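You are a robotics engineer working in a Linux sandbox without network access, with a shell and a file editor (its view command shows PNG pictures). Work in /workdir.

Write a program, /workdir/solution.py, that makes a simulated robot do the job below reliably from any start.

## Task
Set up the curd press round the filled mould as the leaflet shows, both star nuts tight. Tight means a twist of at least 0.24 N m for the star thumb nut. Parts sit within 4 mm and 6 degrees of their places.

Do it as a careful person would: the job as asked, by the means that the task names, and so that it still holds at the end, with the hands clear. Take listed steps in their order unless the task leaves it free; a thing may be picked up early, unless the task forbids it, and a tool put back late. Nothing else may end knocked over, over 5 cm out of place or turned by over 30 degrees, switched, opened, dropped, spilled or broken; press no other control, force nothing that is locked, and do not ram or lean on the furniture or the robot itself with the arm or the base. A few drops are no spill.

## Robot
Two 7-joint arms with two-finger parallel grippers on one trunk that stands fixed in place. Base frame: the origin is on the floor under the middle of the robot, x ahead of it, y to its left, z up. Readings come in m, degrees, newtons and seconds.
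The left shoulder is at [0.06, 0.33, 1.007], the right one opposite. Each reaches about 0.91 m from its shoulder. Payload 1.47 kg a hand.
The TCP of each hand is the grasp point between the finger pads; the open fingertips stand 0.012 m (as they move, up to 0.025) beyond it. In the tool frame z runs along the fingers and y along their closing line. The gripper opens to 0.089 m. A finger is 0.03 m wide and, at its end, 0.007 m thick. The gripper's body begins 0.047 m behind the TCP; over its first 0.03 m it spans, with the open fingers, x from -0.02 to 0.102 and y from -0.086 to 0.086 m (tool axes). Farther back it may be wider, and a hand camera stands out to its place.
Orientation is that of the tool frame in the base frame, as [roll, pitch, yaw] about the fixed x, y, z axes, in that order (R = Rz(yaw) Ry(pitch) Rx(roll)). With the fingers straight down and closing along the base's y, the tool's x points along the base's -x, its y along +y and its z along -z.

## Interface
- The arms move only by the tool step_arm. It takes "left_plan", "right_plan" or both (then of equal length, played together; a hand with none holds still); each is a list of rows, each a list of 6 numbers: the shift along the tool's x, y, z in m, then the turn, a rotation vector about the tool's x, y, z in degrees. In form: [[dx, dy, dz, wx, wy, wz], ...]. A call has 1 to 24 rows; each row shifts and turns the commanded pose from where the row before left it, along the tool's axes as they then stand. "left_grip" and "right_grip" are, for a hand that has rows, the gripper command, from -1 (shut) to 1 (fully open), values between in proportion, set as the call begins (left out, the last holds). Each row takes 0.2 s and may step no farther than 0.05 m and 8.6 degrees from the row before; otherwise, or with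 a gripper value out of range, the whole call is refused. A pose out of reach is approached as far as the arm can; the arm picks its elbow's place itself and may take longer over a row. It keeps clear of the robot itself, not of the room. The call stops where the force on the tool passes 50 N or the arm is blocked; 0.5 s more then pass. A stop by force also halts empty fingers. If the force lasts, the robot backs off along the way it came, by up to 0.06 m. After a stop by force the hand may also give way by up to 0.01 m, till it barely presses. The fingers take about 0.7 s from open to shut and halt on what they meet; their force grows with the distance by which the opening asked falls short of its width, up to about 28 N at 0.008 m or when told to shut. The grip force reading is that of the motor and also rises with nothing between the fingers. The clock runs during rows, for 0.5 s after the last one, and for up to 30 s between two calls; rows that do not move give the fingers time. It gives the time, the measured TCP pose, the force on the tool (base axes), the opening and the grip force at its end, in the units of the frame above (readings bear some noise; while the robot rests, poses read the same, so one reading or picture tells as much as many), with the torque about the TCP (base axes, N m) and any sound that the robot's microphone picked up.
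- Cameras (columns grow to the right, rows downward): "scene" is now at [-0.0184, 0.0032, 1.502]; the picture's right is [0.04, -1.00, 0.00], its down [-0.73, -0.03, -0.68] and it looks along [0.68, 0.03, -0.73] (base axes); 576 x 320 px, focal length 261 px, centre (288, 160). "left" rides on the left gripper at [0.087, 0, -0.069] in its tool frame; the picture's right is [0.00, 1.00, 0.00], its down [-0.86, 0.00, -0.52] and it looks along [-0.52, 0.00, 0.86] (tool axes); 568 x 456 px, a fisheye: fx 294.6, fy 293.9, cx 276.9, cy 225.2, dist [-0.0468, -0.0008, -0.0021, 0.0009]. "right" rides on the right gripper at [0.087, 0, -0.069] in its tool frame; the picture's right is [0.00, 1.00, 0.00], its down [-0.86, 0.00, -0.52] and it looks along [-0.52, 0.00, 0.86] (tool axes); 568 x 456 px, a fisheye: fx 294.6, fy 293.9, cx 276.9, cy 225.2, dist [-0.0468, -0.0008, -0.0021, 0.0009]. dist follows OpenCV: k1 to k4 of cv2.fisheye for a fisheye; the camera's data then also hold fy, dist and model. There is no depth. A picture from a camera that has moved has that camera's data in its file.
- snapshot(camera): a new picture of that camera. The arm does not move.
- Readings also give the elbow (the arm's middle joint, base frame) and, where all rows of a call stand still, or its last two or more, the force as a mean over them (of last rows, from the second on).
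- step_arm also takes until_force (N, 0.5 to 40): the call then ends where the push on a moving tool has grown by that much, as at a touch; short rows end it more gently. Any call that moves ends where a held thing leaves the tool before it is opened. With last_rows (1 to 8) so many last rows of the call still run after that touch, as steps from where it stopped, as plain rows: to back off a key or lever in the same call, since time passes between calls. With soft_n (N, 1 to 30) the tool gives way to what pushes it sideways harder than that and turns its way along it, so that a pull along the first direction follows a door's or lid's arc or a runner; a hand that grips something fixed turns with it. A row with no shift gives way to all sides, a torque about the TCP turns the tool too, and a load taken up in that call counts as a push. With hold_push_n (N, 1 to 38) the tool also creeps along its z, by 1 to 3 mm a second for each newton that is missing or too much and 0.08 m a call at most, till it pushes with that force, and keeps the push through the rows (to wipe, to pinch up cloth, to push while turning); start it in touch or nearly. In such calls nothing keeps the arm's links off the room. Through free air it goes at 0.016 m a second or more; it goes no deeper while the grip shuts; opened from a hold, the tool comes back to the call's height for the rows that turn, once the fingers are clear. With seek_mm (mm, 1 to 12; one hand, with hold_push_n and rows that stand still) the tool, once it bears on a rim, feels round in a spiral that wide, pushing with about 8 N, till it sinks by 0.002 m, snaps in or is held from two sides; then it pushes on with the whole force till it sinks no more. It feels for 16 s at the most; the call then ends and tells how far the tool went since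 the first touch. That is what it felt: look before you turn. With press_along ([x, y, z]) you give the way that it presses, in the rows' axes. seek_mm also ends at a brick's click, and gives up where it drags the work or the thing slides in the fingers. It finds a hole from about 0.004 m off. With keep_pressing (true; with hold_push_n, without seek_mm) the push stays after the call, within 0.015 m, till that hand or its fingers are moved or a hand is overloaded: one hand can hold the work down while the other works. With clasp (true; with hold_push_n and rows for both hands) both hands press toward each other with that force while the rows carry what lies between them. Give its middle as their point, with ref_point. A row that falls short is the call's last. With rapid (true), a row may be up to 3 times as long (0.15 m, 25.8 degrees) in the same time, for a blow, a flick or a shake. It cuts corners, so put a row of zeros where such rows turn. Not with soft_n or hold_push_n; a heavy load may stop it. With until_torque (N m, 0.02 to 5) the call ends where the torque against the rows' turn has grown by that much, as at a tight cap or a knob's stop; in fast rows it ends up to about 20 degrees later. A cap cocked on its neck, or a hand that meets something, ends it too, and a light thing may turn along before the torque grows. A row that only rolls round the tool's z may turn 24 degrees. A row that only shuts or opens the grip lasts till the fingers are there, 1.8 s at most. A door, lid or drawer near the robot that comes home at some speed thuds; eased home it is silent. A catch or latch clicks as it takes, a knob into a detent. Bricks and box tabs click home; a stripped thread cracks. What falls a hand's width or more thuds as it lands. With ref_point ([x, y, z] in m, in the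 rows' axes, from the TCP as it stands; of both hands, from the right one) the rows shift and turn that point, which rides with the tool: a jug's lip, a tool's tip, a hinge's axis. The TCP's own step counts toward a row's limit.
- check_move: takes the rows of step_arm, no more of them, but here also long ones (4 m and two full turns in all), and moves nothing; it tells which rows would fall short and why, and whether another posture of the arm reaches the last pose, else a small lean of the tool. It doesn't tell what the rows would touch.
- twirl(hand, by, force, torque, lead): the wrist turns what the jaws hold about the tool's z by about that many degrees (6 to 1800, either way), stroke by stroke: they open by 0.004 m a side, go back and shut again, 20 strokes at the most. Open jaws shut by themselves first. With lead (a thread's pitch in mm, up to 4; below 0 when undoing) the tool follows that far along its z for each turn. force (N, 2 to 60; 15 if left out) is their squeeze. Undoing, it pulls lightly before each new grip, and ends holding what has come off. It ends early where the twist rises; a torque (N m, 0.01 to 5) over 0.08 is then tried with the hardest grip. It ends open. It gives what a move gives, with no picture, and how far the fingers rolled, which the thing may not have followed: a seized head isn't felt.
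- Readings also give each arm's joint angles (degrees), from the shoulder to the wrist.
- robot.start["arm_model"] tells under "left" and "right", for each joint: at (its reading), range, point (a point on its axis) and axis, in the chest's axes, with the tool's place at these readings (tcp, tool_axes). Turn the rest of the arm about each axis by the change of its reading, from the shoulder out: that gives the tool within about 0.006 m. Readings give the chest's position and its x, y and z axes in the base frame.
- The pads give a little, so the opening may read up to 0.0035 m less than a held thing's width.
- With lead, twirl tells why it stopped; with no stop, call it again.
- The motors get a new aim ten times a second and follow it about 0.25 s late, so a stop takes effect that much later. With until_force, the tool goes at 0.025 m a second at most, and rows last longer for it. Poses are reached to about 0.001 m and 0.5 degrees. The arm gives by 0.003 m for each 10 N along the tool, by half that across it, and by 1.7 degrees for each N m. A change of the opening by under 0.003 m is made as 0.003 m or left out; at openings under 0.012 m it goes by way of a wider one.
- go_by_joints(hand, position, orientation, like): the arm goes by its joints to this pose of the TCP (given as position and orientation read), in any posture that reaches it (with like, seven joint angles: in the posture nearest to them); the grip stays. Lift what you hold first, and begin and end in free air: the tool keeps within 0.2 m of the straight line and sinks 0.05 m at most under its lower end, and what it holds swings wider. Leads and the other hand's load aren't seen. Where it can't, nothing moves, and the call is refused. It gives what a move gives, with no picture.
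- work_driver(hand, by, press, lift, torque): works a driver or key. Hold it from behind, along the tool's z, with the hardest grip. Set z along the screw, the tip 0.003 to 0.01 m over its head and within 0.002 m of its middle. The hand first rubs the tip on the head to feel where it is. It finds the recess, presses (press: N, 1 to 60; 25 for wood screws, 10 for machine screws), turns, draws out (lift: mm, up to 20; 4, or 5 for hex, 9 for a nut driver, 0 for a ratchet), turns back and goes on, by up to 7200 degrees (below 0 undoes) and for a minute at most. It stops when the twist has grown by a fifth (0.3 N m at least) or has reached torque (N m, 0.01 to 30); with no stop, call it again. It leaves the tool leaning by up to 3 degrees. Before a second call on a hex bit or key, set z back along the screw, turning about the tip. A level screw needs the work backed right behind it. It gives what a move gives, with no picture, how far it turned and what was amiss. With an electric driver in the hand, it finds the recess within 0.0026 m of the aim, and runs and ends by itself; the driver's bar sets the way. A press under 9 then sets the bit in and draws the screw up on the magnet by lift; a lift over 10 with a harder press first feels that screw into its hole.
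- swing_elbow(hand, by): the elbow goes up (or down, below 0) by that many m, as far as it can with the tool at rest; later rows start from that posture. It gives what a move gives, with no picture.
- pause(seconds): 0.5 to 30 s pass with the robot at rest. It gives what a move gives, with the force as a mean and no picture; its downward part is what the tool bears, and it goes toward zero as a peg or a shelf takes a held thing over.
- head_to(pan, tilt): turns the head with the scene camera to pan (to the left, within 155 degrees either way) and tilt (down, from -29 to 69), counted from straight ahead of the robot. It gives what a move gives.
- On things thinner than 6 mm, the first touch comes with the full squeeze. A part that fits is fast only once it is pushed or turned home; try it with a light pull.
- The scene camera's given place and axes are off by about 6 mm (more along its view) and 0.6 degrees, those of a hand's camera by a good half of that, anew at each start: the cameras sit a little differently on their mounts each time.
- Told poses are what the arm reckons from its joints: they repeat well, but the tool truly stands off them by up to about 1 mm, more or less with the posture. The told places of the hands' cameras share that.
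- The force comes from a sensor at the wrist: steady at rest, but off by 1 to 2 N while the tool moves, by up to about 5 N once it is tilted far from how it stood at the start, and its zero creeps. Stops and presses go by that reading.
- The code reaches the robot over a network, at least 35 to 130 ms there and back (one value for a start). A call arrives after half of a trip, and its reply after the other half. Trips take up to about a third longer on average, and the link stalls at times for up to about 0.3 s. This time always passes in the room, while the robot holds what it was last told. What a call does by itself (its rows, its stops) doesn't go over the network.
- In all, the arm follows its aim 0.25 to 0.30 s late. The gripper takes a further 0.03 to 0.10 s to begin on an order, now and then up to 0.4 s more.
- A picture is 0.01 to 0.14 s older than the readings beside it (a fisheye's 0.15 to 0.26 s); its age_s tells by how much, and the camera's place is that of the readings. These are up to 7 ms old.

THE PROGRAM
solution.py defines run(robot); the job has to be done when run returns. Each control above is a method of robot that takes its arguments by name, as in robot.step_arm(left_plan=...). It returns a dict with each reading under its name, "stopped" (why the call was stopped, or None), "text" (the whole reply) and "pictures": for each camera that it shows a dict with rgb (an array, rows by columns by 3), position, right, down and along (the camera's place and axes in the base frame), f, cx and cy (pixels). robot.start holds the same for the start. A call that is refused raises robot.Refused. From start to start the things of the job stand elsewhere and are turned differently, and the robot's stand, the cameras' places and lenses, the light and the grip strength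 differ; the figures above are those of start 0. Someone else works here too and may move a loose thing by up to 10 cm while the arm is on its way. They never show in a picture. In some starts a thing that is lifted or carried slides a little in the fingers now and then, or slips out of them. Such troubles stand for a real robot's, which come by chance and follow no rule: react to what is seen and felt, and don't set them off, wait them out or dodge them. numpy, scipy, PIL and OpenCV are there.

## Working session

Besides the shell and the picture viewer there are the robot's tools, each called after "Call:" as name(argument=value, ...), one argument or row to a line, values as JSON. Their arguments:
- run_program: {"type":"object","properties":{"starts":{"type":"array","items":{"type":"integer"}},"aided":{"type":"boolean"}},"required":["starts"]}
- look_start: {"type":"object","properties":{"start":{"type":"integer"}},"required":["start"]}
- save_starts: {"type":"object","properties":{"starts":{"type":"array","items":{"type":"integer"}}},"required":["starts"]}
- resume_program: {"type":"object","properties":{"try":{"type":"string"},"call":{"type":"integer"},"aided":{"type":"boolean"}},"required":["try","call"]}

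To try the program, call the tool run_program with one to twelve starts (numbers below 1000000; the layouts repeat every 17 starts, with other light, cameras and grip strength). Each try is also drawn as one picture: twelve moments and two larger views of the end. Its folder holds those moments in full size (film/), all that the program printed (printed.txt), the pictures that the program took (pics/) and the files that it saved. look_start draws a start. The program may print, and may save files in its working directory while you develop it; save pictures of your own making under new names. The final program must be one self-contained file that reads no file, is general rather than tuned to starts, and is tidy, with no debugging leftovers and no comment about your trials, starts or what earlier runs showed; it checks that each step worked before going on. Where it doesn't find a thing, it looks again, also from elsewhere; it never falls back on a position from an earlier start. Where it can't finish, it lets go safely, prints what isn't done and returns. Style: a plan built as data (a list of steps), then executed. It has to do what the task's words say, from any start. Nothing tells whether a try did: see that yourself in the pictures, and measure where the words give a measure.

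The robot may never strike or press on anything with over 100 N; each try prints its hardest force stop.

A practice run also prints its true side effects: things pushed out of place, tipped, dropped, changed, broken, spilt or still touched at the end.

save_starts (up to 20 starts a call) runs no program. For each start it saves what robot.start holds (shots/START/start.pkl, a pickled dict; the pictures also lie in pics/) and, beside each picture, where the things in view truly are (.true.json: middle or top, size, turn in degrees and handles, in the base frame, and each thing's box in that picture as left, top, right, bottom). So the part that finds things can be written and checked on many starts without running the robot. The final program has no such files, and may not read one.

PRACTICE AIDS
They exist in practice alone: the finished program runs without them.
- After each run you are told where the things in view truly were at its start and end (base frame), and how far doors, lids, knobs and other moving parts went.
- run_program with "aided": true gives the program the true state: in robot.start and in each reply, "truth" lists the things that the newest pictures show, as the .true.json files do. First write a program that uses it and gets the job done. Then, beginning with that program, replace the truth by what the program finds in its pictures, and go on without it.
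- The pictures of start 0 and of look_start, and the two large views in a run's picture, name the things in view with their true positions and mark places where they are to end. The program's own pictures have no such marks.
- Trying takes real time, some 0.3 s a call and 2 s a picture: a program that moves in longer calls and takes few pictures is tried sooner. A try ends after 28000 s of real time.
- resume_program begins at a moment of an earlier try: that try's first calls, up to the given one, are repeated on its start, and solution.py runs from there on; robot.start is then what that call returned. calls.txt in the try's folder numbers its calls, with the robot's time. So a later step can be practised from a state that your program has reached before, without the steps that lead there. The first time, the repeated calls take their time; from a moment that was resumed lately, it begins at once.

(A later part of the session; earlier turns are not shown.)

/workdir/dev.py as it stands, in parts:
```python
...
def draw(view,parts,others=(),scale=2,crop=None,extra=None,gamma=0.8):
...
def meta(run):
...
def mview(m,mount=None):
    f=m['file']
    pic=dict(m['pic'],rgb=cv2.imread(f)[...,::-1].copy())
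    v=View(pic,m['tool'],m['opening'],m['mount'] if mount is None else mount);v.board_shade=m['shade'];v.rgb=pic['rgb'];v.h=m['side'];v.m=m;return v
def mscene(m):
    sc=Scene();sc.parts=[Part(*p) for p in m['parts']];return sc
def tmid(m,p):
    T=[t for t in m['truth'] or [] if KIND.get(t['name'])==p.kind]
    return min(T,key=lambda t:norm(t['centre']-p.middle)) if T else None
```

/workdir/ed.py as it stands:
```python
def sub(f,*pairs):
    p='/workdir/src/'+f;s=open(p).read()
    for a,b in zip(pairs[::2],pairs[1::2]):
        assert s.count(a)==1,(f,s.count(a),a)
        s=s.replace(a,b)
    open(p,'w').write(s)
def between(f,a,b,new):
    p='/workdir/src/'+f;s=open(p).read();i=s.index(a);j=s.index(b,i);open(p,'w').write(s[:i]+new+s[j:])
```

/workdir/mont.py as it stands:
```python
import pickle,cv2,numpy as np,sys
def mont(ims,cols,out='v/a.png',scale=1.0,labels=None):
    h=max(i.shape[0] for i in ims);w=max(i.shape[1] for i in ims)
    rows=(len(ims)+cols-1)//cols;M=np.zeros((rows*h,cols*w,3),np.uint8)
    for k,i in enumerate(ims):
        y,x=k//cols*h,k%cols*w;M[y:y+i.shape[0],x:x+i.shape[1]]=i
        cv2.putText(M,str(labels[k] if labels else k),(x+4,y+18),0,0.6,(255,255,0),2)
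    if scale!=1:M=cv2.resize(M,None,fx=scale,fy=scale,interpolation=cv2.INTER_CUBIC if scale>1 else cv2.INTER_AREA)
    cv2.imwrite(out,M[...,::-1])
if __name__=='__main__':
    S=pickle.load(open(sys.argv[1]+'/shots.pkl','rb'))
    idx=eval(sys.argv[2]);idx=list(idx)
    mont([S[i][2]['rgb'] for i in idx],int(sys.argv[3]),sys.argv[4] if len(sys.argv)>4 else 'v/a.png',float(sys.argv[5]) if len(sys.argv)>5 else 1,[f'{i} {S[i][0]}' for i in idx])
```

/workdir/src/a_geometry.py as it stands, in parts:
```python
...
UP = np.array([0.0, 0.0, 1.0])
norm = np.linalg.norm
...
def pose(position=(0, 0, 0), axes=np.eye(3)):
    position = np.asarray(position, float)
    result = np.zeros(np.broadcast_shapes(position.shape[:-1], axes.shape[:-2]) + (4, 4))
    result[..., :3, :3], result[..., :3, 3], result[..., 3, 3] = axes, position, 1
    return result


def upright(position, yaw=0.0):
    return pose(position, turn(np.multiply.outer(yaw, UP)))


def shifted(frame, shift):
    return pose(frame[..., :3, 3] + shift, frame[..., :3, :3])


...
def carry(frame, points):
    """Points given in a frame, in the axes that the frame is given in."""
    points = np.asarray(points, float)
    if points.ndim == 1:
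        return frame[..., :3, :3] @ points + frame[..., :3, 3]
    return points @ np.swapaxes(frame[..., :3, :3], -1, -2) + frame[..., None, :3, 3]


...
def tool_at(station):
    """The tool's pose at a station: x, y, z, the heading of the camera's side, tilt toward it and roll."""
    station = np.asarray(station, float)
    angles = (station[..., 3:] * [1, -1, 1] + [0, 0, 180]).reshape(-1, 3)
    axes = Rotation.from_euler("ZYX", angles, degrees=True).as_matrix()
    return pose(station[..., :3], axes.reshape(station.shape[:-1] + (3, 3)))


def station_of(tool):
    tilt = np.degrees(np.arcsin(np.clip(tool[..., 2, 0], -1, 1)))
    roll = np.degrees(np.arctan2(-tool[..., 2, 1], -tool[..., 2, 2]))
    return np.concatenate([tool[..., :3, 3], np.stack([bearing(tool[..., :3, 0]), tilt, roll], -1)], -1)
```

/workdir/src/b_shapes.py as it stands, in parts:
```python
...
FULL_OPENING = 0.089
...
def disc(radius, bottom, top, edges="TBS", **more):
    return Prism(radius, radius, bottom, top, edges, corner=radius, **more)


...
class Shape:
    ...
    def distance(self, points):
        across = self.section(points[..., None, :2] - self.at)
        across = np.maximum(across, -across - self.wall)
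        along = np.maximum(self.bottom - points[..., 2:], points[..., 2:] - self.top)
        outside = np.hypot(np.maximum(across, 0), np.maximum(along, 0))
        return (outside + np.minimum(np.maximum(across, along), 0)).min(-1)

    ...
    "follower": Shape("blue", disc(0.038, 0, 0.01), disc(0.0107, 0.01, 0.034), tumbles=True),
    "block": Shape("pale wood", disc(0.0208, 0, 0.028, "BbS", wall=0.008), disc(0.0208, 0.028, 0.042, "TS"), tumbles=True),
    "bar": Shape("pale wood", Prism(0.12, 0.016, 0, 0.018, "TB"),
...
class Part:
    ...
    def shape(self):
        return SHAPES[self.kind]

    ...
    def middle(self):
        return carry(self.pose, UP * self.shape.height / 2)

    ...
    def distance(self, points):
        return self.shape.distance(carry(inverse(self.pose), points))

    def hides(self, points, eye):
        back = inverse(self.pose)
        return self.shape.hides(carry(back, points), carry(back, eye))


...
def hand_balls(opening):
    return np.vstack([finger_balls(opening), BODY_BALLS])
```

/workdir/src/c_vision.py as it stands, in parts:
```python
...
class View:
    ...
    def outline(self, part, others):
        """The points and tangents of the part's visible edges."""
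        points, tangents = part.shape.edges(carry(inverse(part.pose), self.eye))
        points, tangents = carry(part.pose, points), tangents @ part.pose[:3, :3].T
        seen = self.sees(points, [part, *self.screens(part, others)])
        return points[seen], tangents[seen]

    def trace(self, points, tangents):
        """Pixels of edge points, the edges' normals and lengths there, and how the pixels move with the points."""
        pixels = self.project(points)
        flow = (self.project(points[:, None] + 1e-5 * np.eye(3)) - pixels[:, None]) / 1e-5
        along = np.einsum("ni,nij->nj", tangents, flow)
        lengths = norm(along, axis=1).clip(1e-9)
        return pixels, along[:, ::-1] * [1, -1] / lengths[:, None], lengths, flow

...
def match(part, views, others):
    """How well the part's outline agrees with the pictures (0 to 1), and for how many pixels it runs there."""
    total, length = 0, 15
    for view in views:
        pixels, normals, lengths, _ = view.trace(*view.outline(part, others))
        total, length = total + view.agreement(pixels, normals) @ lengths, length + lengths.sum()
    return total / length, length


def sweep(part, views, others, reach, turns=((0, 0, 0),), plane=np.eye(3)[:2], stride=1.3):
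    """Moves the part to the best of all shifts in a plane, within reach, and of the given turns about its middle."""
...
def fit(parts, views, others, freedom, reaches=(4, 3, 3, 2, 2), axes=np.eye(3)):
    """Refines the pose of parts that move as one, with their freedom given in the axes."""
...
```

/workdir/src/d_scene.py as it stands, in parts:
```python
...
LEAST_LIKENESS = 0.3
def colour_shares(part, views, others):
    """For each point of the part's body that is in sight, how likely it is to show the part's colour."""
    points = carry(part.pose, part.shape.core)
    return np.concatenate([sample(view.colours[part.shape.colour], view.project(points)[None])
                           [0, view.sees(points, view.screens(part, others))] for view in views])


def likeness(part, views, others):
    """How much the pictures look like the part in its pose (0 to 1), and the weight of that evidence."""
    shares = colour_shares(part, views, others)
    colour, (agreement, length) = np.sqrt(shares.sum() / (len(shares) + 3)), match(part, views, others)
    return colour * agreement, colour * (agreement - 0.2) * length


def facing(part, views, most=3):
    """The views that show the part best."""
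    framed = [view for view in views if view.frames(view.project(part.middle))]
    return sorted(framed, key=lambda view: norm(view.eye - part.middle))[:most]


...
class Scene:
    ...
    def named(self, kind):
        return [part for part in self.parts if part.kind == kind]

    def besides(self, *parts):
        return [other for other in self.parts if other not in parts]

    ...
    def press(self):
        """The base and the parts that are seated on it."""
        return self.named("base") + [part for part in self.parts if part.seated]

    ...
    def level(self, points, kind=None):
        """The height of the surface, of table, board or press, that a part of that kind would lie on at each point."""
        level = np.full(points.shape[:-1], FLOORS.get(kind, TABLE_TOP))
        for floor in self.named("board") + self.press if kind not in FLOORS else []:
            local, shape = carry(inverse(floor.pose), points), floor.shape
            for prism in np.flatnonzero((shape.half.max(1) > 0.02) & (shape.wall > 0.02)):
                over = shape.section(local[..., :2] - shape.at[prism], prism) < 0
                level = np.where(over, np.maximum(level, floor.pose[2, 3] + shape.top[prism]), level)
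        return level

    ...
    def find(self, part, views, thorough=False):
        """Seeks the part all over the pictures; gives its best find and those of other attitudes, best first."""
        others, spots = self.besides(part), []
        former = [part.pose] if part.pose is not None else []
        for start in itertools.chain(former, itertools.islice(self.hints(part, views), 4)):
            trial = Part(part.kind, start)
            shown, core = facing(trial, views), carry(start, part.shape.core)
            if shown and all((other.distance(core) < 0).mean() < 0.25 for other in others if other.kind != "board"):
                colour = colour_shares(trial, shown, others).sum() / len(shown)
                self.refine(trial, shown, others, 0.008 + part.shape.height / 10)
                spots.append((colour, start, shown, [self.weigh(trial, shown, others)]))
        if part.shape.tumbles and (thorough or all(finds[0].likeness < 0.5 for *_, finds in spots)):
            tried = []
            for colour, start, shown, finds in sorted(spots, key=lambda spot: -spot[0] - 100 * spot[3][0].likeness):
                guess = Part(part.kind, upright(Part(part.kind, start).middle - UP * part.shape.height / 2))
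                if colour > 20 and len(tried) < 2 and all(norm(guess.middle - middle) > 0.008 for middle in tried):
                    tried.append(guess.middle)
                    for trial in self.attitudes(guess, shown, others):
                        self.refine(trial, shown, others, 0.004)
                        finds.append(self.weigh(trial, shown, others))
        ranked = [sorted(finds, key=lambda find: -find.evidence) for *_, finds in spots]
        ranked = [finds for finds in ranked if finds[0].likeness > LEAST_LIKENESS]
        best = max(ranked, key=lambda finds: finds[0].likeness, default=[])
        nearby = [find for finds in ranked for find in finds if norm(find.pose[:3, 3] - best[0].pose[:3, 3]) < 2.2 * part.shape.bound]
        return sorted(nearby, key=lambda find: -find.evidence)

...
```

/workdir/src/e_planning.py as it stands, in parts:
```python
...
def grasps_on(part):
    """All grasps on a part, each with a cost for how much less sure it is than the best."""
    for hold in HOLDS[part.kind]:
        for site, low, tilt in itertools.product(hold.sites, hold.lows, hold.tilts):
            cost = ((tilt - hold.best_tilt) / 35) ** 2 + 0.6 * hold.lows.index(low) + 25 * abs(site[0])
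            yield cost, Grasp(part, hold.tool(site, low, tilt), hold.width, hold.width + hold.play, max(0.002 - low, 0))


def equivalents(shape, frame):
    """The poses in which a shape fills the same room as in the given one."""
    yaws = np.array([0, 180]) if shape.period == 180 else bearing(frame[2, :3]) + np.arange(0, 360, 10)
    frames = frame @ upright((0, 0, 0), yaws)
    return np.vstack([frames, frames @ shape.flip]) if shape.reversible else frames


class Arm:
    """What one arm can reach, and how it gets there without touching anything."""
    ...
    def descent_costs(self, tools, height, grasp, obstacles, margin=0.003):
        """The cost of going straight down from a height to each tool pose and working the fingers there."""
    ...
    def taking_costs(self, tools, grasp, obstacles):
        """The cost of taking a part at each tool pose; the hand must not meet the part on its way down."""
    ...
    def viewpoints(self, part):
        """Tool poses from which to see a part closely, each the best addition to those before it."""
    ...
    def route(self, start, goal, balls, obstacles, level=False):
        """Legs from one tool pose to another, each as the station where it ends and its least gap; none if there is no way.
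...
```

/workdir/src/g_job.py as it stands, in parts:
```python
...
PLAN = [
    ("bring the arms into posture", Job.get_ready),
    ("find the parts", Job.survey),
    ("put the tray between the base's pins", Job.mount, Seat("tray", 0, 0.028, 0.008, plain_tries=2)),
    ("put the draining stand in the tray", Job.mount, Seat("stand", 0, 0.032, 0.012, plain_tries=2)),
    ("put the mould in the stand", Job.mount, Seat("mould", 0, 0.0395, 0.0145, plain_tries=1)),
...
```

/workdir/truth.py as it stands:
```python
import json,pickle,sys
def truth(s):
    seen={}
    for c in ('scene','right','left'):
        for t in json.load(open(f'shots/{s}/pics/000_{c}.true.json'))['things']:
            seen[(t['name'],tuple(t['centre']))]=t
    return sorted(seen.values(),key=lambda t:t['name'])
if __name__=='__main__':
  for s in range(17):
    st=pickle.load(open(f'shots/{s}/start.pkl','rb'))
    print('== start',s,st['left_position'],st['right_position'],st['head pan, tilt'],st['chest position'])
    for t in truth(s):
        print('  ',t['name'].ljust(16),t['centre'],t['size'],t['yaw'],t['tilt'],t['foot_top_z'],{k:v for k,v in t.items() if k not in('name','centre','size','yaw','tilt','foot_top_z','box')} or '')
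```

View /workdir/v/a.png

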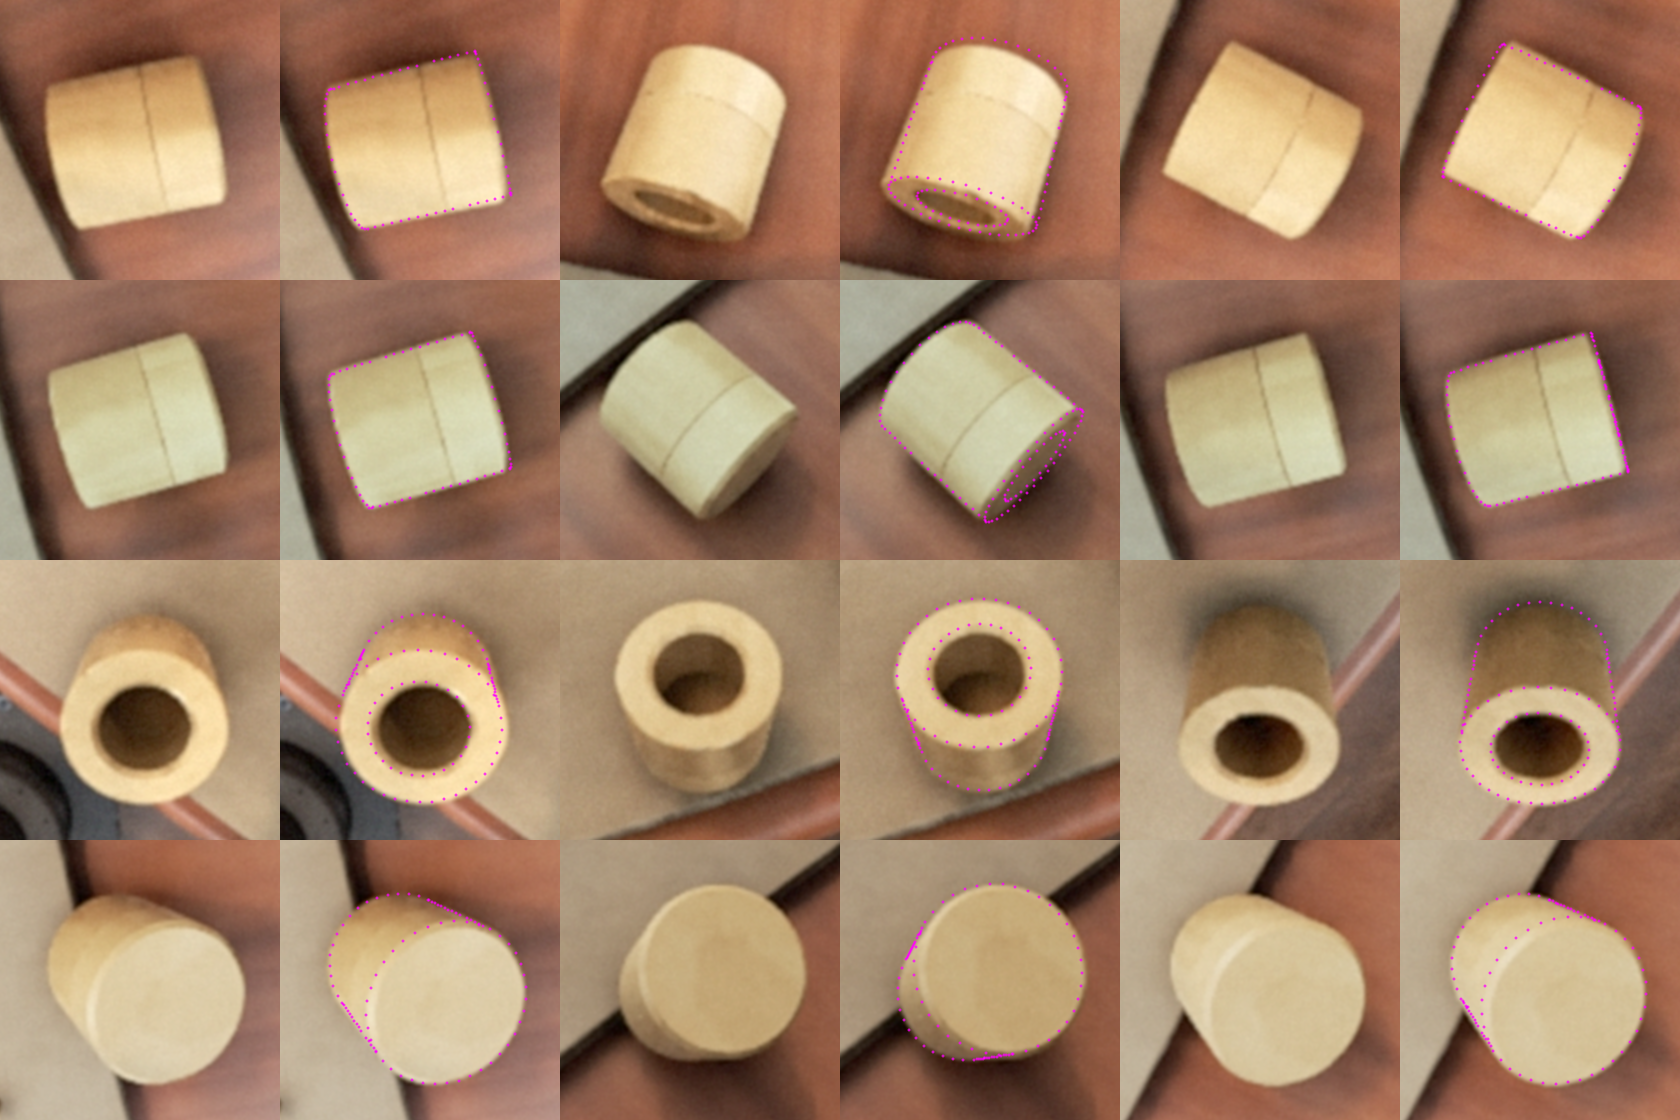

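```bash
cd /workdir && python3 - <<'E'
from ed import *
sub('c_vision.py','''        pixels, normals, lengths, _ = view.trace(*view.outline(part, others))
        total, length''','''        pixels, normals, lengths, _ = view.trace(*view.outline(part, others))
        offsets = pixels[:, None] - pixels
        in_line = (np.abs((offsets * normals).sum(2)) < 1.8) * np.maximum(1 - norm(offsets, axis=2) / 10, 0)
        lengths = lengths * np.minimum(np.maximum(lengths, 10) / (in_line @ lengths), 1)
        total, length''',
'''"""How well the part's outline agrees with the pictures (0 to 1), and for how many pixels it runs there."""''',
'''"""How well the part's outline agrees with the pictures (0 to 1), and for how many pixels it runs there.

    Edges that coincide in a picture count once.
    """''')
sub('b_shapes.py','disc(0.0208, 0, 0.028, "BbS", wall=0.008), disc(0.0208, 0.028, 0.042, "TS")','disc(0.0206, 0, 0.028, "TBbS", wall=0.0088), disc(0.0206, 0.028, 0.042, "TS")')
sub('d_scene.py','''            shown, core = facing(trial, views), carry(start, part.shape.core)
            if shown and all((other.distance(core) < 0).mean() < 0.25 for other in others if other.kind != "board"):
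                colour = colour_shares(trial, shown, others).sum() / len(shown)
''','''            shown = facing(trial, views)
            if shown and not trial.collides(others):
                colour = colour_shares(trial, shown, others).sum() / len(shown)
''','''        ranked = [sorted(finds, key=lambda find: -find.evidence) for *_, finds in spots]
        ranked = [finds for finds in ranked if finds[0].likeness > LEAST_LIKENESS]
''','''        ranked = [sorted(finds, key=lambda find: -find.evidence) for *_, finds in spots]
        ranked = [finds for finds in ranked if finds[0].likeness > LEAST_LIKENESS and not Part(part.kind, finds[0].pose).collides(others)]
''')
sub('b_shapes.py','''    def hides(self, points, eye):
        back =''','''    def collides(self, others):
        """Whether it takes up much of the same room as one of the others."""
        core = carry(self.pose, self.shape.core)
        return any(norm(other.middle - self.middle) < 1.3 * self.shape.half.min(1).max() if other.kind == self.kind
                   else other.kind != "board" and (other.distance(core) < 0).mean() > 0.25 for other in others)

    def hides(self, points, eye):
        back =''')
E
(OMP_NUM_THREADS=1 python3 x.py 021_start1 021_start2 collar nut block > o1.txt & OMP_NUM_THREADS=1 python3 x.py 021_start3 021_start4 021_start9 021_start7 collar block > o2.txt; wait); cat o1.txt o2.txt
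```

```text
021_start11 350 block true t90 | [-0.  -1.7 -0.2] t89@-88 L0.74 e609 | [-0.1 -0.8 -0.4] t92@93 L0.63 e527  3s
021_start12 260 block true t0 | [-0.1 -2.2  0. ] t0@0 L0.64 e527 | [-0.1 -1.8  1.1] t178@-93 L0.50 e357  3s
021_start12 356 collar true t0 | [-0.2 -2.1  0. ] t0@0 L0.64 e309 | [ 0.8 -3.7 -3. ] t25@-47 L0.50 e199  2s
021_start12 387 collar true t0 | [-0.3 -2.   0. ] t0@0 L0.70 e326 | [ 0.5 -3.8 -2.9] t24@-53 L0.53 e220  2s
021_start12 442 collar true t90 | [-1.6 -2.  -0.4] t86@90 L0.55 e199 | [-1.1 -0.6 -0.7] t83@-90 L0.45 e159  2s
021_start16 263 block true t0 | [-0.1 -1.   0. ] t0@0 L0.60 e495 | [-0.  -1.   0.1] t180@-106 L0.45 e361  2s
021_start16 420 collar true t0 | [-0.2 -0.6  0. ] t0@0 L0.59 e304 | [ 2.1 -0.5 -3.1] t23@-17 L0.47 e209  2s
021_start16 435 collar true t0 | [ -61.9 -221.7   -4.3] t45@102 L0.48 e22 | [ -59.9 -220.2   -4.3] t45@-67 L0.32 e17  1s
021_start2 321 block true t0 | [ 0.6 -0.2  0. ] t0@0 L0.67 e556 | [ 0.6 -0.1 -0.5] t179@-81 L0.50 e407  3s
021_start2 439 collar true t0 | [ 0.5 -0.2  0. ] t0@0 L0.63 e321 | [ 2.2  0.8 -3.8] t27@19 L0.53 e228  2s
021_start2 490 collar true t0 | [-0.3 -0.2  0.1] t9@-157 L0.73 e197  3s
021_start3 336 block true t22 | [-0.3 -0.6  0.4] t21@-91 L0.64 e576 | [-0.3 -0.4  0.5] t160@88 L0.46 e389  3s
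021_start3 371 block true t0 | [ 0.2 -0.9  0.7] t0@0 L0.81 e590 | [-0.2  6.4 -5.8] t28@90 L0.56 e479  4s
021_start3 442 collar true t0 | [-0.5  0.3  0. ] t0@0 L0.61 e326 | [ 1.2  0.3 -3. ] t27@12 L0.43 e180  2s
021_start3 457 collar true t0 | [  0.5 144.1   0. ] t0@0 L0.62 e135 | [  1.2 140.8  -4.1] t79@-77 L0.42 e70  2s
021_start3 736 collar true t90 | [-1.1  1.  -1. ] t89@19 L0.55 e174 | [-1.9 -0.3 -2.9] t60@106 L0.34 e92  1s
021_start4 237 block true t0 | [ 0.1 -0.5  0. ] t0@0 L0.68 e555 | [ 0.1 -0.6  0.8] t180@32 L0.50 e349  3s
021_start4 348 collar true t0 | [-0.  -0.1  0. ] t0@0 L0.57 e297 | [ 2.   1.6 -2.2] t28@42 L0.40 e154  2s
021_start4 409 collar true t0 | [-0.1  0.6  0. ] t0@0 L0.57 e290 | [ 2.2  0.1 -3.2] t25@18 L0.42 e168  2s
021_start9 278 block true t90 | [-0.8 -0.  -1. ] t89@-94 L0.53 e422 | [-0.9 -0.4 -2.3] t89@82 L0.53 e365  3s
021_start9 352 block true t180 | [-0.2 -0.9  0.3] t179@-60 L0.53 e483 | [ 0.2 -1.5  0. ] t0@0 L0.42 e357  4s
```

```bash
cd /workdir && python3 - <<'E'
from ed import *
sub('d_scene.py','''shape.at[prism], prism) < 0
''','''shape.at[prism], prism) < -0.002 * (floor.kind != "board")
''')
E
cat > q.py <<'E'
from dev import *
seat=PLAN[9][2]
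for run,n in (('021_start2',500),('021_start3',801),('021_start12',None),('021_start16',None)):
    M=meta(run);m=[m for m in M if m['n']==n][0] if n else M[-1];sc=mscene(m)
    p=[p for p in sc.loose if p.kind=='collar'][0];t=tmid(m,p);print(run,p.middle,p.tilt,t, [(q.kind,q.middle.round(3),round(q.tilt)) for q in sc.press if q.kind in('base','bar','collar')])
    if t['tilt']<2: p.pose=upright([*t['centre'][:2],.761])
    arms=[Arm(s,sc) for s in('left','right')];goal=sc.press[0].pose@pose((seat.offset,0,seat.height));obs=sc.besides(p)
    starts,goals=equivalents(p.shape,p.pose),equivalents(p.shape,goal)
    for arm in arms:
        T=[];L=[]
        for cost,g in grasps_on(p):
            a=arm.taking_costs(starts@g.tool,g,obs);b=arm.descent_costs(shifted(goals@g.tool,UP*g.fall),seat.hover-g.fall,g,obs)
            T.append(np.isfinite(a).sum());L.append(np.isfinite(b).sum())
        print(arm.side,'take',np.array(T),'\n    leave',np.array(L))
E
OMP_NUM_THREADS=1 python3 q.py
```

```text
021_start2 [ 0.5484 -0.0441  0.768 ] 0.0 {'name': 'brass collar', 'centre': [0.549, -0.045, 0.768], 'size': [0.018, 0.018, 0.014], 'yaw': -102.0, 'tilt': 0, 'foot_top_z': [0.761, 0.775]} [('base', array([ 0.685, -0.022,  0.855]), 0), ('bar', array([ 0.685, -0.021,  0.905]), 5), ('collar', array([ 0.786, -0.019,  0.912]), 1)]
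left take [0 0 0 0 0 0 0 0 0 0 1 0 0 0 0 0 0 0 0 0 0 1 0 0 0 0 0] 
    leave [0 0 0 0 0 0 0 0 0 0 0 0 0 0 0 0 0 0 0 0 0 0 0 0 0 0 0]
right take [0 0 0 0 0 0 0 0 0 0 0 0 0 0 0 0 0 0 0 0 0 0 0 0 0 0 0] 
    leave [0 0 0 0 0 0 0 0 0 0 0 0 0 0 0 0 0 0 0 0 0 0 0 0 0 0 0]
021_start3 [ 0.5477 -0.1638  0.768 ] 0.0 {'name': 'brass collar', 'centre': [0.545, -0.164, 0.768], 'size': [0.018, 0.018, 0.014], 'yaw': -98.0, 'tilt': 0, 'foot_top_z': [0.761, 0.775]} [('base', array([ 0.718, -0.045,  0.854]), 0), ('bar', array([ 0.718, -0.045,  0.907]), 5), ('collar', array([0.759, 0.048, 0.915]), 179)]
left take [12 14 16 32 20 18 12 12 10 11  7 12 14 16 32 20 18 12 12 10 11 10  0  0  0  0  0] 
    leave [0 0 0 0 0 0 0 0 0 0 0 0 0 0 0 0 0 0 0 0 0 0 0 0 0 0 0]
right take [21 26 28 31 30 20 20 22 24 18  4 22 26 28 31 30 20 20 22 24 19  8  0  0  0  0  0] 
    leave [0 0 0 0 0 0 0 0 0 0 0 0 0 0 0 0 0 0 0 0 0 0 0 0 0 0 0]
021_start12 [ 0.5647 -0.4264  0.7599] 87.54997422087334 {'name': 'brass collar', 'centre': [0.563, -0.428, 0.759], 'size': [0.018, 0.018, 0.014], 'yaw': 179.0, 'tilt': 90, 'foot_top_z': [0.746, 0.772]} [('base', array([ 0.617, -0.058,  0.853]), 0), ('bar', array([ 0.617, -0.06 ,  0.905]), 5), ('collar', array([0.629, 0.039, 0.913]), 4)]
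left take [0 0 0 0 0 0 0 0 0 0 0 0 0 0 0 0 0 0 0 0 0 0 0 0 0 0 0] 
    leave [0 0 0 0 0 0 0 0 0 0 0 0 0 0 0 0 0 0 0 0 0 0 0 0 0 0 0]
right take [0 0 0 0 0 0 0 0 0 0 0 0 0 0 0 0 0 0 0 0 0 0 2 2 4 4 3] 
    leave [0 0 0 0 0 0 0 0 0 0 0 0 0 0 0 0 0 0 0 0 0 0 0 0 0 0 0]
021_start16 [ 0.5513 -0.4963  0.768 ] 0.0 {'name': 'brass collar', 'centre': [0.551, -0.497, 0.768], 'size': [0.018, 0.018, 0.014], 'yaw': -130.0, 'tilt': 0, 'foot_top_z': [0.761, 0.775]} [('base', array([ 0.733, -0.099,  0.852]), 0), ('bar', array([ 0.733, -0.099,  0.905]), 5), ('collar', array([0.732, 0.002, 0.914]), 4)]
left take [0 0 0 0 0 0 0 0 0 0 0 0 0 0 0 0 0 0 0 0 0 0 0 0 0 0 0] 
    leave [0 0 0 0 0 0 0 0 0 0 0 0 0 0 0 0 0 0 0 0 0 0 0 0 0 0 0]
right take [27 28 31 31 30 21 20 22 23 18  6 27 28 31 31 30 21 20 22 23 19 13  0  0  0  0  0] 
    leave [0 0 0 0 0 0 0 0 0 0 0 0 0 0 0 0 0 0 0 0 0 0 0 0 0 0 0]
```

```bash
cd /workdir && ./lg 021_start7 "== 3" 14; cat > q.py <<'E'
from dev import *
for run,kind in (('021_start7','stand'),('021_start9','block')):
    M=meta(run);print([(m['n'],m['side'][0],station_of(m['tool']).round(2)) for m in M[-4:]]);m=M[-1];sc=mscene(m);p=sc.named(kind)[0];print(p.middle,p.tilt)
    for s in('left','right'):
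        a=Arm(s,sc);T=list(a.viewpoints(p));print(s,len(T))
        rest=tool_at([0.38, 0.52 * a.outward, 1.09, 0, 0, 0])
        for t in T[:6]: print('  ',station_of(t).round(2),len(a.route(m['tool'] if s==m['side'] else rest,t,hand_balls(FULL_OPENING),sc.parts)))
E
OMP_NUM_THREADS=1 python3 q.py
```

```text
 110 167.4 == 3 put the draining stand in the tray
 121 185.7 TROUBLE the stand can't be seen closely
 123 191.7 UNFOLD left [-80.8, -28.4, 38.1, 116.9, 17.3, 85.9, -47.3]
 135 209.3 TROUBLE the stand can't be seen closely
 137 216.2 UNFOLD left [-150.9, 32.1, 136.0, 116.0, -21.4, 88.2, -9.8]
 149 237.8 TROUBLE the stand can't be seen closely
 151 244.6 UNFOLD left [-151.2, 32.4, 136.3, 116.4, -21.8, 87.7, -9.4]
 163 266.5 TROUBLE the stand can't be seen closely
 165 272.8 UNFOLD left [-151.3, 31.6, 136.0, 116.1, -21.4, 88.0, -9.9]
 177 293.8 TROUBLE the stand can't be seen closely
 179 299.9 UNFOLD left [-150.9, 32.1, 135.9, 116.4, -21.8, 87.9, -9.6]
 191 320.8 TROUBLE the stand can't be seen closely
 193 327.5 UNFOLD left [-151.4, 32.2, 136.1, 116.8, -21.7, 87.4, -9.5]
 205 349.0 TROUBLE the stand can't be seen closely
[(187, 'l', array([ 0.77,  0.38,  0.85,  3.6 , 25.3 ,  0.1 ])), (191, 'l', array([  0.77,   0.44,   0.82, -56.7 ,  55.2 ,   0.6 ])), (201, 'l', array([ 0.77,  0.38,  0.85,  4.2 , 25.1 , -0.2 ])), (205, 'l', array([  0.77,   0.44,   0.82, -55.9 ,  55.  ,  -0.2 ]))]
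[0.8043 0.3801 0.7607] 0.48078772963104704
left 4
   [ 0.77  0.38  0.85  3.85 25.   -0.  ] 1
   [ 0.75  0.38  0.84  3.85 40.   -0.  ] 0
   [  0.77   0.44   0.82 -56.15  55.    -0.  ] 1
   [ 0.77  0.3   0.86 63.85 55.   -0.  ] 0
right 0
[(405, 'l', array([ 0.79,  0.43,  0.85,  7.8 , 25.5 ,  0.3 ])), (409, 'l', array([  0.78,   0.48,   0.82, -52.4 ,  55.1 ,   0.4 ])), (413, 'l', array([ 0.79,  0.43,  0.85,  7.7 , 25.2 , -0.  ])), (417, 'l', array([  0.78,   0.48,   0.83, -52.3 ,  55.1 ,   0.2 ]))]
[0.8173 0.4359 0.7796] 45.0
left 4
   [ 0.79  0.43  0.85  7.96 25.   -0.  ] 1
   [ 0.77  0.43  0.84  7.96 40.   -0.  ] 0
   [  0.78   0.48   0.82 -52.04  55.    -0.  ] 1
   [ 0.79  0.38  0.82 67.96 55.   -0.  ] 0
right 0
```

```bash
cd /workdir && grep -h "no longer where" runs/021*/log.txt | sort | uniq -c | sort -rn | head -0; grep "no longer where\|not where" runs/021*/log.txt | grep -v start11; cat > q.py <<'E'
from dev import *
ims=[]
for run in sorted(glob.glob('runs/021*')):
    run=run[5:];M=meta(run);k=0
    for i,m in enumerate(M):
        if m['caller']!='take' or m['held'] is not None: continue
        v=mview(m);sc=mscene(m);p=min(sc.loose,key=lambda p:p.distance(carry(v.tool,(0,0,0))-UP*.05));t=tmid(m,p)
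        q=copy.copy(p);sweep(q,[v],sc.besides(p),0.002);L=likeness(q,[v],sc.besides(p))[0];a=match(q,[v],sc.besides(p))[0]
        q2=copy.copy(p);sweep(q2,[v],sc.besides(p),min(.004,p.shape.sure_reach));fit([q2],[v],sc.besides(p),(.002,.002,0,0,0,1))
        print(run[4:],m['n'],p.kind,f'L{L:.2f} a{a:.2f}',t and ((t['centre']-p.middle)*1e3).round(1),t and ((t['centre']-q2.middle)*1e3).round(1))
        if L<.36 and k<2: k+=1;ims.append(draw(v,[q],scale=1))
mont(ims[:9],3)
E
OMP_NUM_THREADS=1 python3 q.py
```

```text
runs/021_start12/log.txt:  51   86.8 TROUBLE the tray is no longer where it was
runs/021_start16/log.txt: 349  547.3 TROUBLE the bar is no longer where it was
runs/021_start4/log.txt: 566  950.4 TROUBLE the nut is not where it was put
start11 58 tray L0.81 a0.85 [0.4 1.  0.4] [1.5 1.7 0.4]
start11 120 tray L0.74 a0.77 [-0.2  2.1  0.4] [-1.5  1.7  0.4]
start11 146 tray L0.73 a0.76 [-0.2  2.4  0.4] [0.8 1.9 0.4]
start11 199 stand L0.84 a0.89 [1.1 1.6 0. ] [0.8 1.8 0. ]
start11 253 mould L0.68 a0.87 [ 0.7  1.8 -0.5] [ 0.5  1.8 -0.5]
start11 274 mould L0.72 a0.87 [ 1.   1.5 -0.5] [ 1.   1.5 -0.5]
start11 319 follower L0.72 a0.73 [-0.3 -0.9  0. ] [-0.  -0.9  0. ]
start11 370 block L0.34 a0.49 [-0.1 -0.7  1. ] [0.2 1.1 1. ]
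start11 393 block L0.22 a0.35 [-0.  -0.9  1.4] [1.2 3.2 1.4]
start11 422 block L0.23 a0.37 [ 0.1 -1.   1.4] [1.1 2.9 1.4]
start11 447 block L0.35 a0.50 [ 0.1 -0.9  1.4] [0.6 1.4 1.4]
start11 469 block L0.36 a0.51 [ 0.1 -0.9  1.4] [0.6 1.4 1.4]
start11 492 block L0.28 a0.41 [ 0.1 -1.1  1.9] [-0.1  1.9  1.9]
start11 515 block L0.27 a0.43 [ 0.  -1.   1.3] [1.2 2.8 1.3]
start12 51 tray L0.09 a0.14 [ 6.7 54.5  0.4] [ 7.7 54.   0.4]
start12 81 tray L0.86 a0.89 [ 0.3 -0.9  0.4] [ 0.4 -1.2  0.4]
start12 132 stand L0.82 a0.87 [ 0.2 -1.4 -0.6] [-0.1 -1.2 -0.6]
start12 185 mould L0.67 a0.87 [ 0.3 -0.6 -0.5] [-0.  -0.4 -0.5]
start12 231 follower L0.71 a0.72 [-0.9 -2.   0. ] [-0.3 -2.3  0. ]
start12 278 block L0.55 a0.65 [-1.  -0.5  0. ] [-1.3 -1.7  0. ]
start12 325 bar L0.91 a0.95 [-0.5 -1.5  0. ] [ 0.4 -2.   0. ]
start12 374 collar L0.40 a0.62 [-1.8 -3.2 -2.5] [-3.7 -2.1 -2.5]
start12 401 collar L0.78 a0.79 [-0.7 -4.   0. ] [ 0.  -2.3  0. ]
start16 57 tray L0.75 a0.80 [ 0.6 -0.8  0.4] [0.3 0.4 0.4]
start16 107 stand L0.85 a0.88 [ 0.8 -0.1  0. ] [ 0.4 -0.1  0. ]
start16 189 mould L0.63 a0.90 [ 0.8 -0.7 -0.5] [ 1.  -0.3 -0.5]
start16 235 follower L0.78 a0.79 [ 1.3 -1.1  0. ] [ 0.3 -0.8  0. ]
start16 280 block L0.53 a0.64 [ 1.2 -1.1  0. ] [-0.3 -0.6  0. ]
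start16 320 bar L0.88 a0.96 [ 0.2 -1.   0. ] [ 0.9 -0.4  0. ]
start16 349 bar L0.06 a0.22 [-35.7 -22.9   0. ] [-31.8 -20.3   0. ]
start16 386 bar L0.94 a0.96 [ 1.3 -1.8  0. ] [0.2 0.2 0. ]
start16 464 collar L0.57 a0.58 [-0.4 -0.3  0. ] [ 0.2 -0.3  0. ]
start2 56 tray L0.82 a0.85 [-0.2 -0.1  0.4] [0.5 0.4 0.4]
start2 106 stand L0.83 a0.88 [ 0.2 -0.5 -0.1] [ 0.5  0.  -0.1]
start2 136 stand L0.84 a0.89 [ 0.  -0.6  0. ] [-0.1 -0.8  0. ]
start2 228 mould L0.70 a0.85 [ 0.5 -0.7 -0.5] [ 0.5 -0.6 -0.5]
start2 280 follower L0.72 a0.73 [ 1.1 -0.1  0. ] [ 1.2 -0.1  0. ]
start2 338 block L0.44 a0.54 [-0.5 -0.9  0. ] [0.3 0.1 0. ]
start2 383 bar L0.85 a0.95 [1.5 0.4 0. ] [1.3 0.2 0. ]
start2 407 bar L0.85 a0.95 [ 1.4 -0.3  0. ] [ 0.8 -0.6  0. ]
start2 457 collar L0.75 a0.76 [ 1.1 -0.3 -3.4] [ 0.9 -0.5 -3.4]
start3 54 tray L0.81 a0.87 [-0.1 -0.   0.4] [0.5 0.2 0.4]
start3 107 stand L0.81 a0.88 [ 0.3 -0.6  0. ] [ 0.3 -0.3  0. ]
start3 144 stand L0.84 a0.90 [ 0.5 -0.4  0. ] [ 0.6 -0.5  0. ]
start3 198 stand L0.80 a0.86 [-0.1 -0.4 -0.9] [ 0.  -0.3 -0.9]
start3 259 mould L0.63 a0.89 [ 0.6  0.2 -0.5] [ 0.4  0.2 -0.5]
start3 304 follower L0.70 a0.71 [-0.1 -0.1  0. ] [-0.1 -0.1  0. ]
start3 351 block L0.62 a0.69 [-1.5 -0.4 -0.5] [-1.2 -0.4 -0.5]
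start3 415 bar L0.89 a0.95 [-1.2 -0.4  0. ] [-0.4 -0.2  0. ]
start3 705 collar L0.60 a0.61 [-0.3 -0.5 -2.7] [ 0.6  1.5 -2.7]
start3 754 collar L0.57 a0.59 [-0.8 -1.1 -1.6] [ 0.1  0.6 -1.6]
start4 51 tray L0.76 a0.82 [-0.2 -0.4  0.4] [ 0.6 -0.6  0.4]
start4 106 stand L0.83 a0.89 [-0.  -0.2  0. ] [0.1 0.2 0. ]
start4 158 mould L0.60 a0.80 [ 0.2 -0.3 -0.5] [ 0.3  0.1 -0.5]
start4 202 follower L0.68 a0.68 [-1.1 -0.9  0. ] [ 0.5 -0.4  0. ]
start4 251 block L0.55 a0.64 [-0.3 -0.5  0. ] [-0.2 -0.1  0. ]
start4 298 bar L0.81 a0.95 [ 0.8 -0.2  0. ] [ 0.8 -0.3  0. ]
start4 319 bar L0.80 a0.94 [ 0.4 -0.1  0. ] [ 0.7 -0.4  0. ]
start4 364 collar L0.39 a0.45 [-2.1  4.5 -3.7] [-1.2  2.5 -3.7]
start4 429 collar L0.52 a0.53 [-2.2 -0.8  0. ] [-0.3 -0.6  0. ]
start4 478 nut L0.66 a0.70 [0.7 0.6 0. ] [ 0.6 -0.4  0. ]
start4 537 nut L0.75 a0.78 [1.2 0.8 0. ] [-0.2  0.2  0. ]
start7 56 tray L0.76 a0.84 [-0.2 -0.   0.4] [0.7 0.1 0.4]
start9 53 tray L0.79 a0.83 [-0.3  0.5  0.4] [0.4 0.3 0.4]
start9 88 tray L0.76 a0.80 [-0.3  0.5  0.4] [-0.7  0.5  0.4]
start9 135 stand L0.84 a0.88 [-0.1 -0.8  0. ] [-0.3  0.2  0. ]
start9 179 mould L0.83 a0.89 [-0.1 -0.3 -0.5] [-0.2  0.  -0.5]
start9 225 follower L0.73 a0.74 [-0.1 -0.1  0. ] [0.5 0.  0. ]
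start9 247 follower L0.72 a0.74 [ 0.  -0.3  0. ] [ 0.4 -0.2  0. ]
start9 297 block L0.33 a0.55 [-0.  -0.1 -0.5] [-1.2  2.1 -0.5]
```

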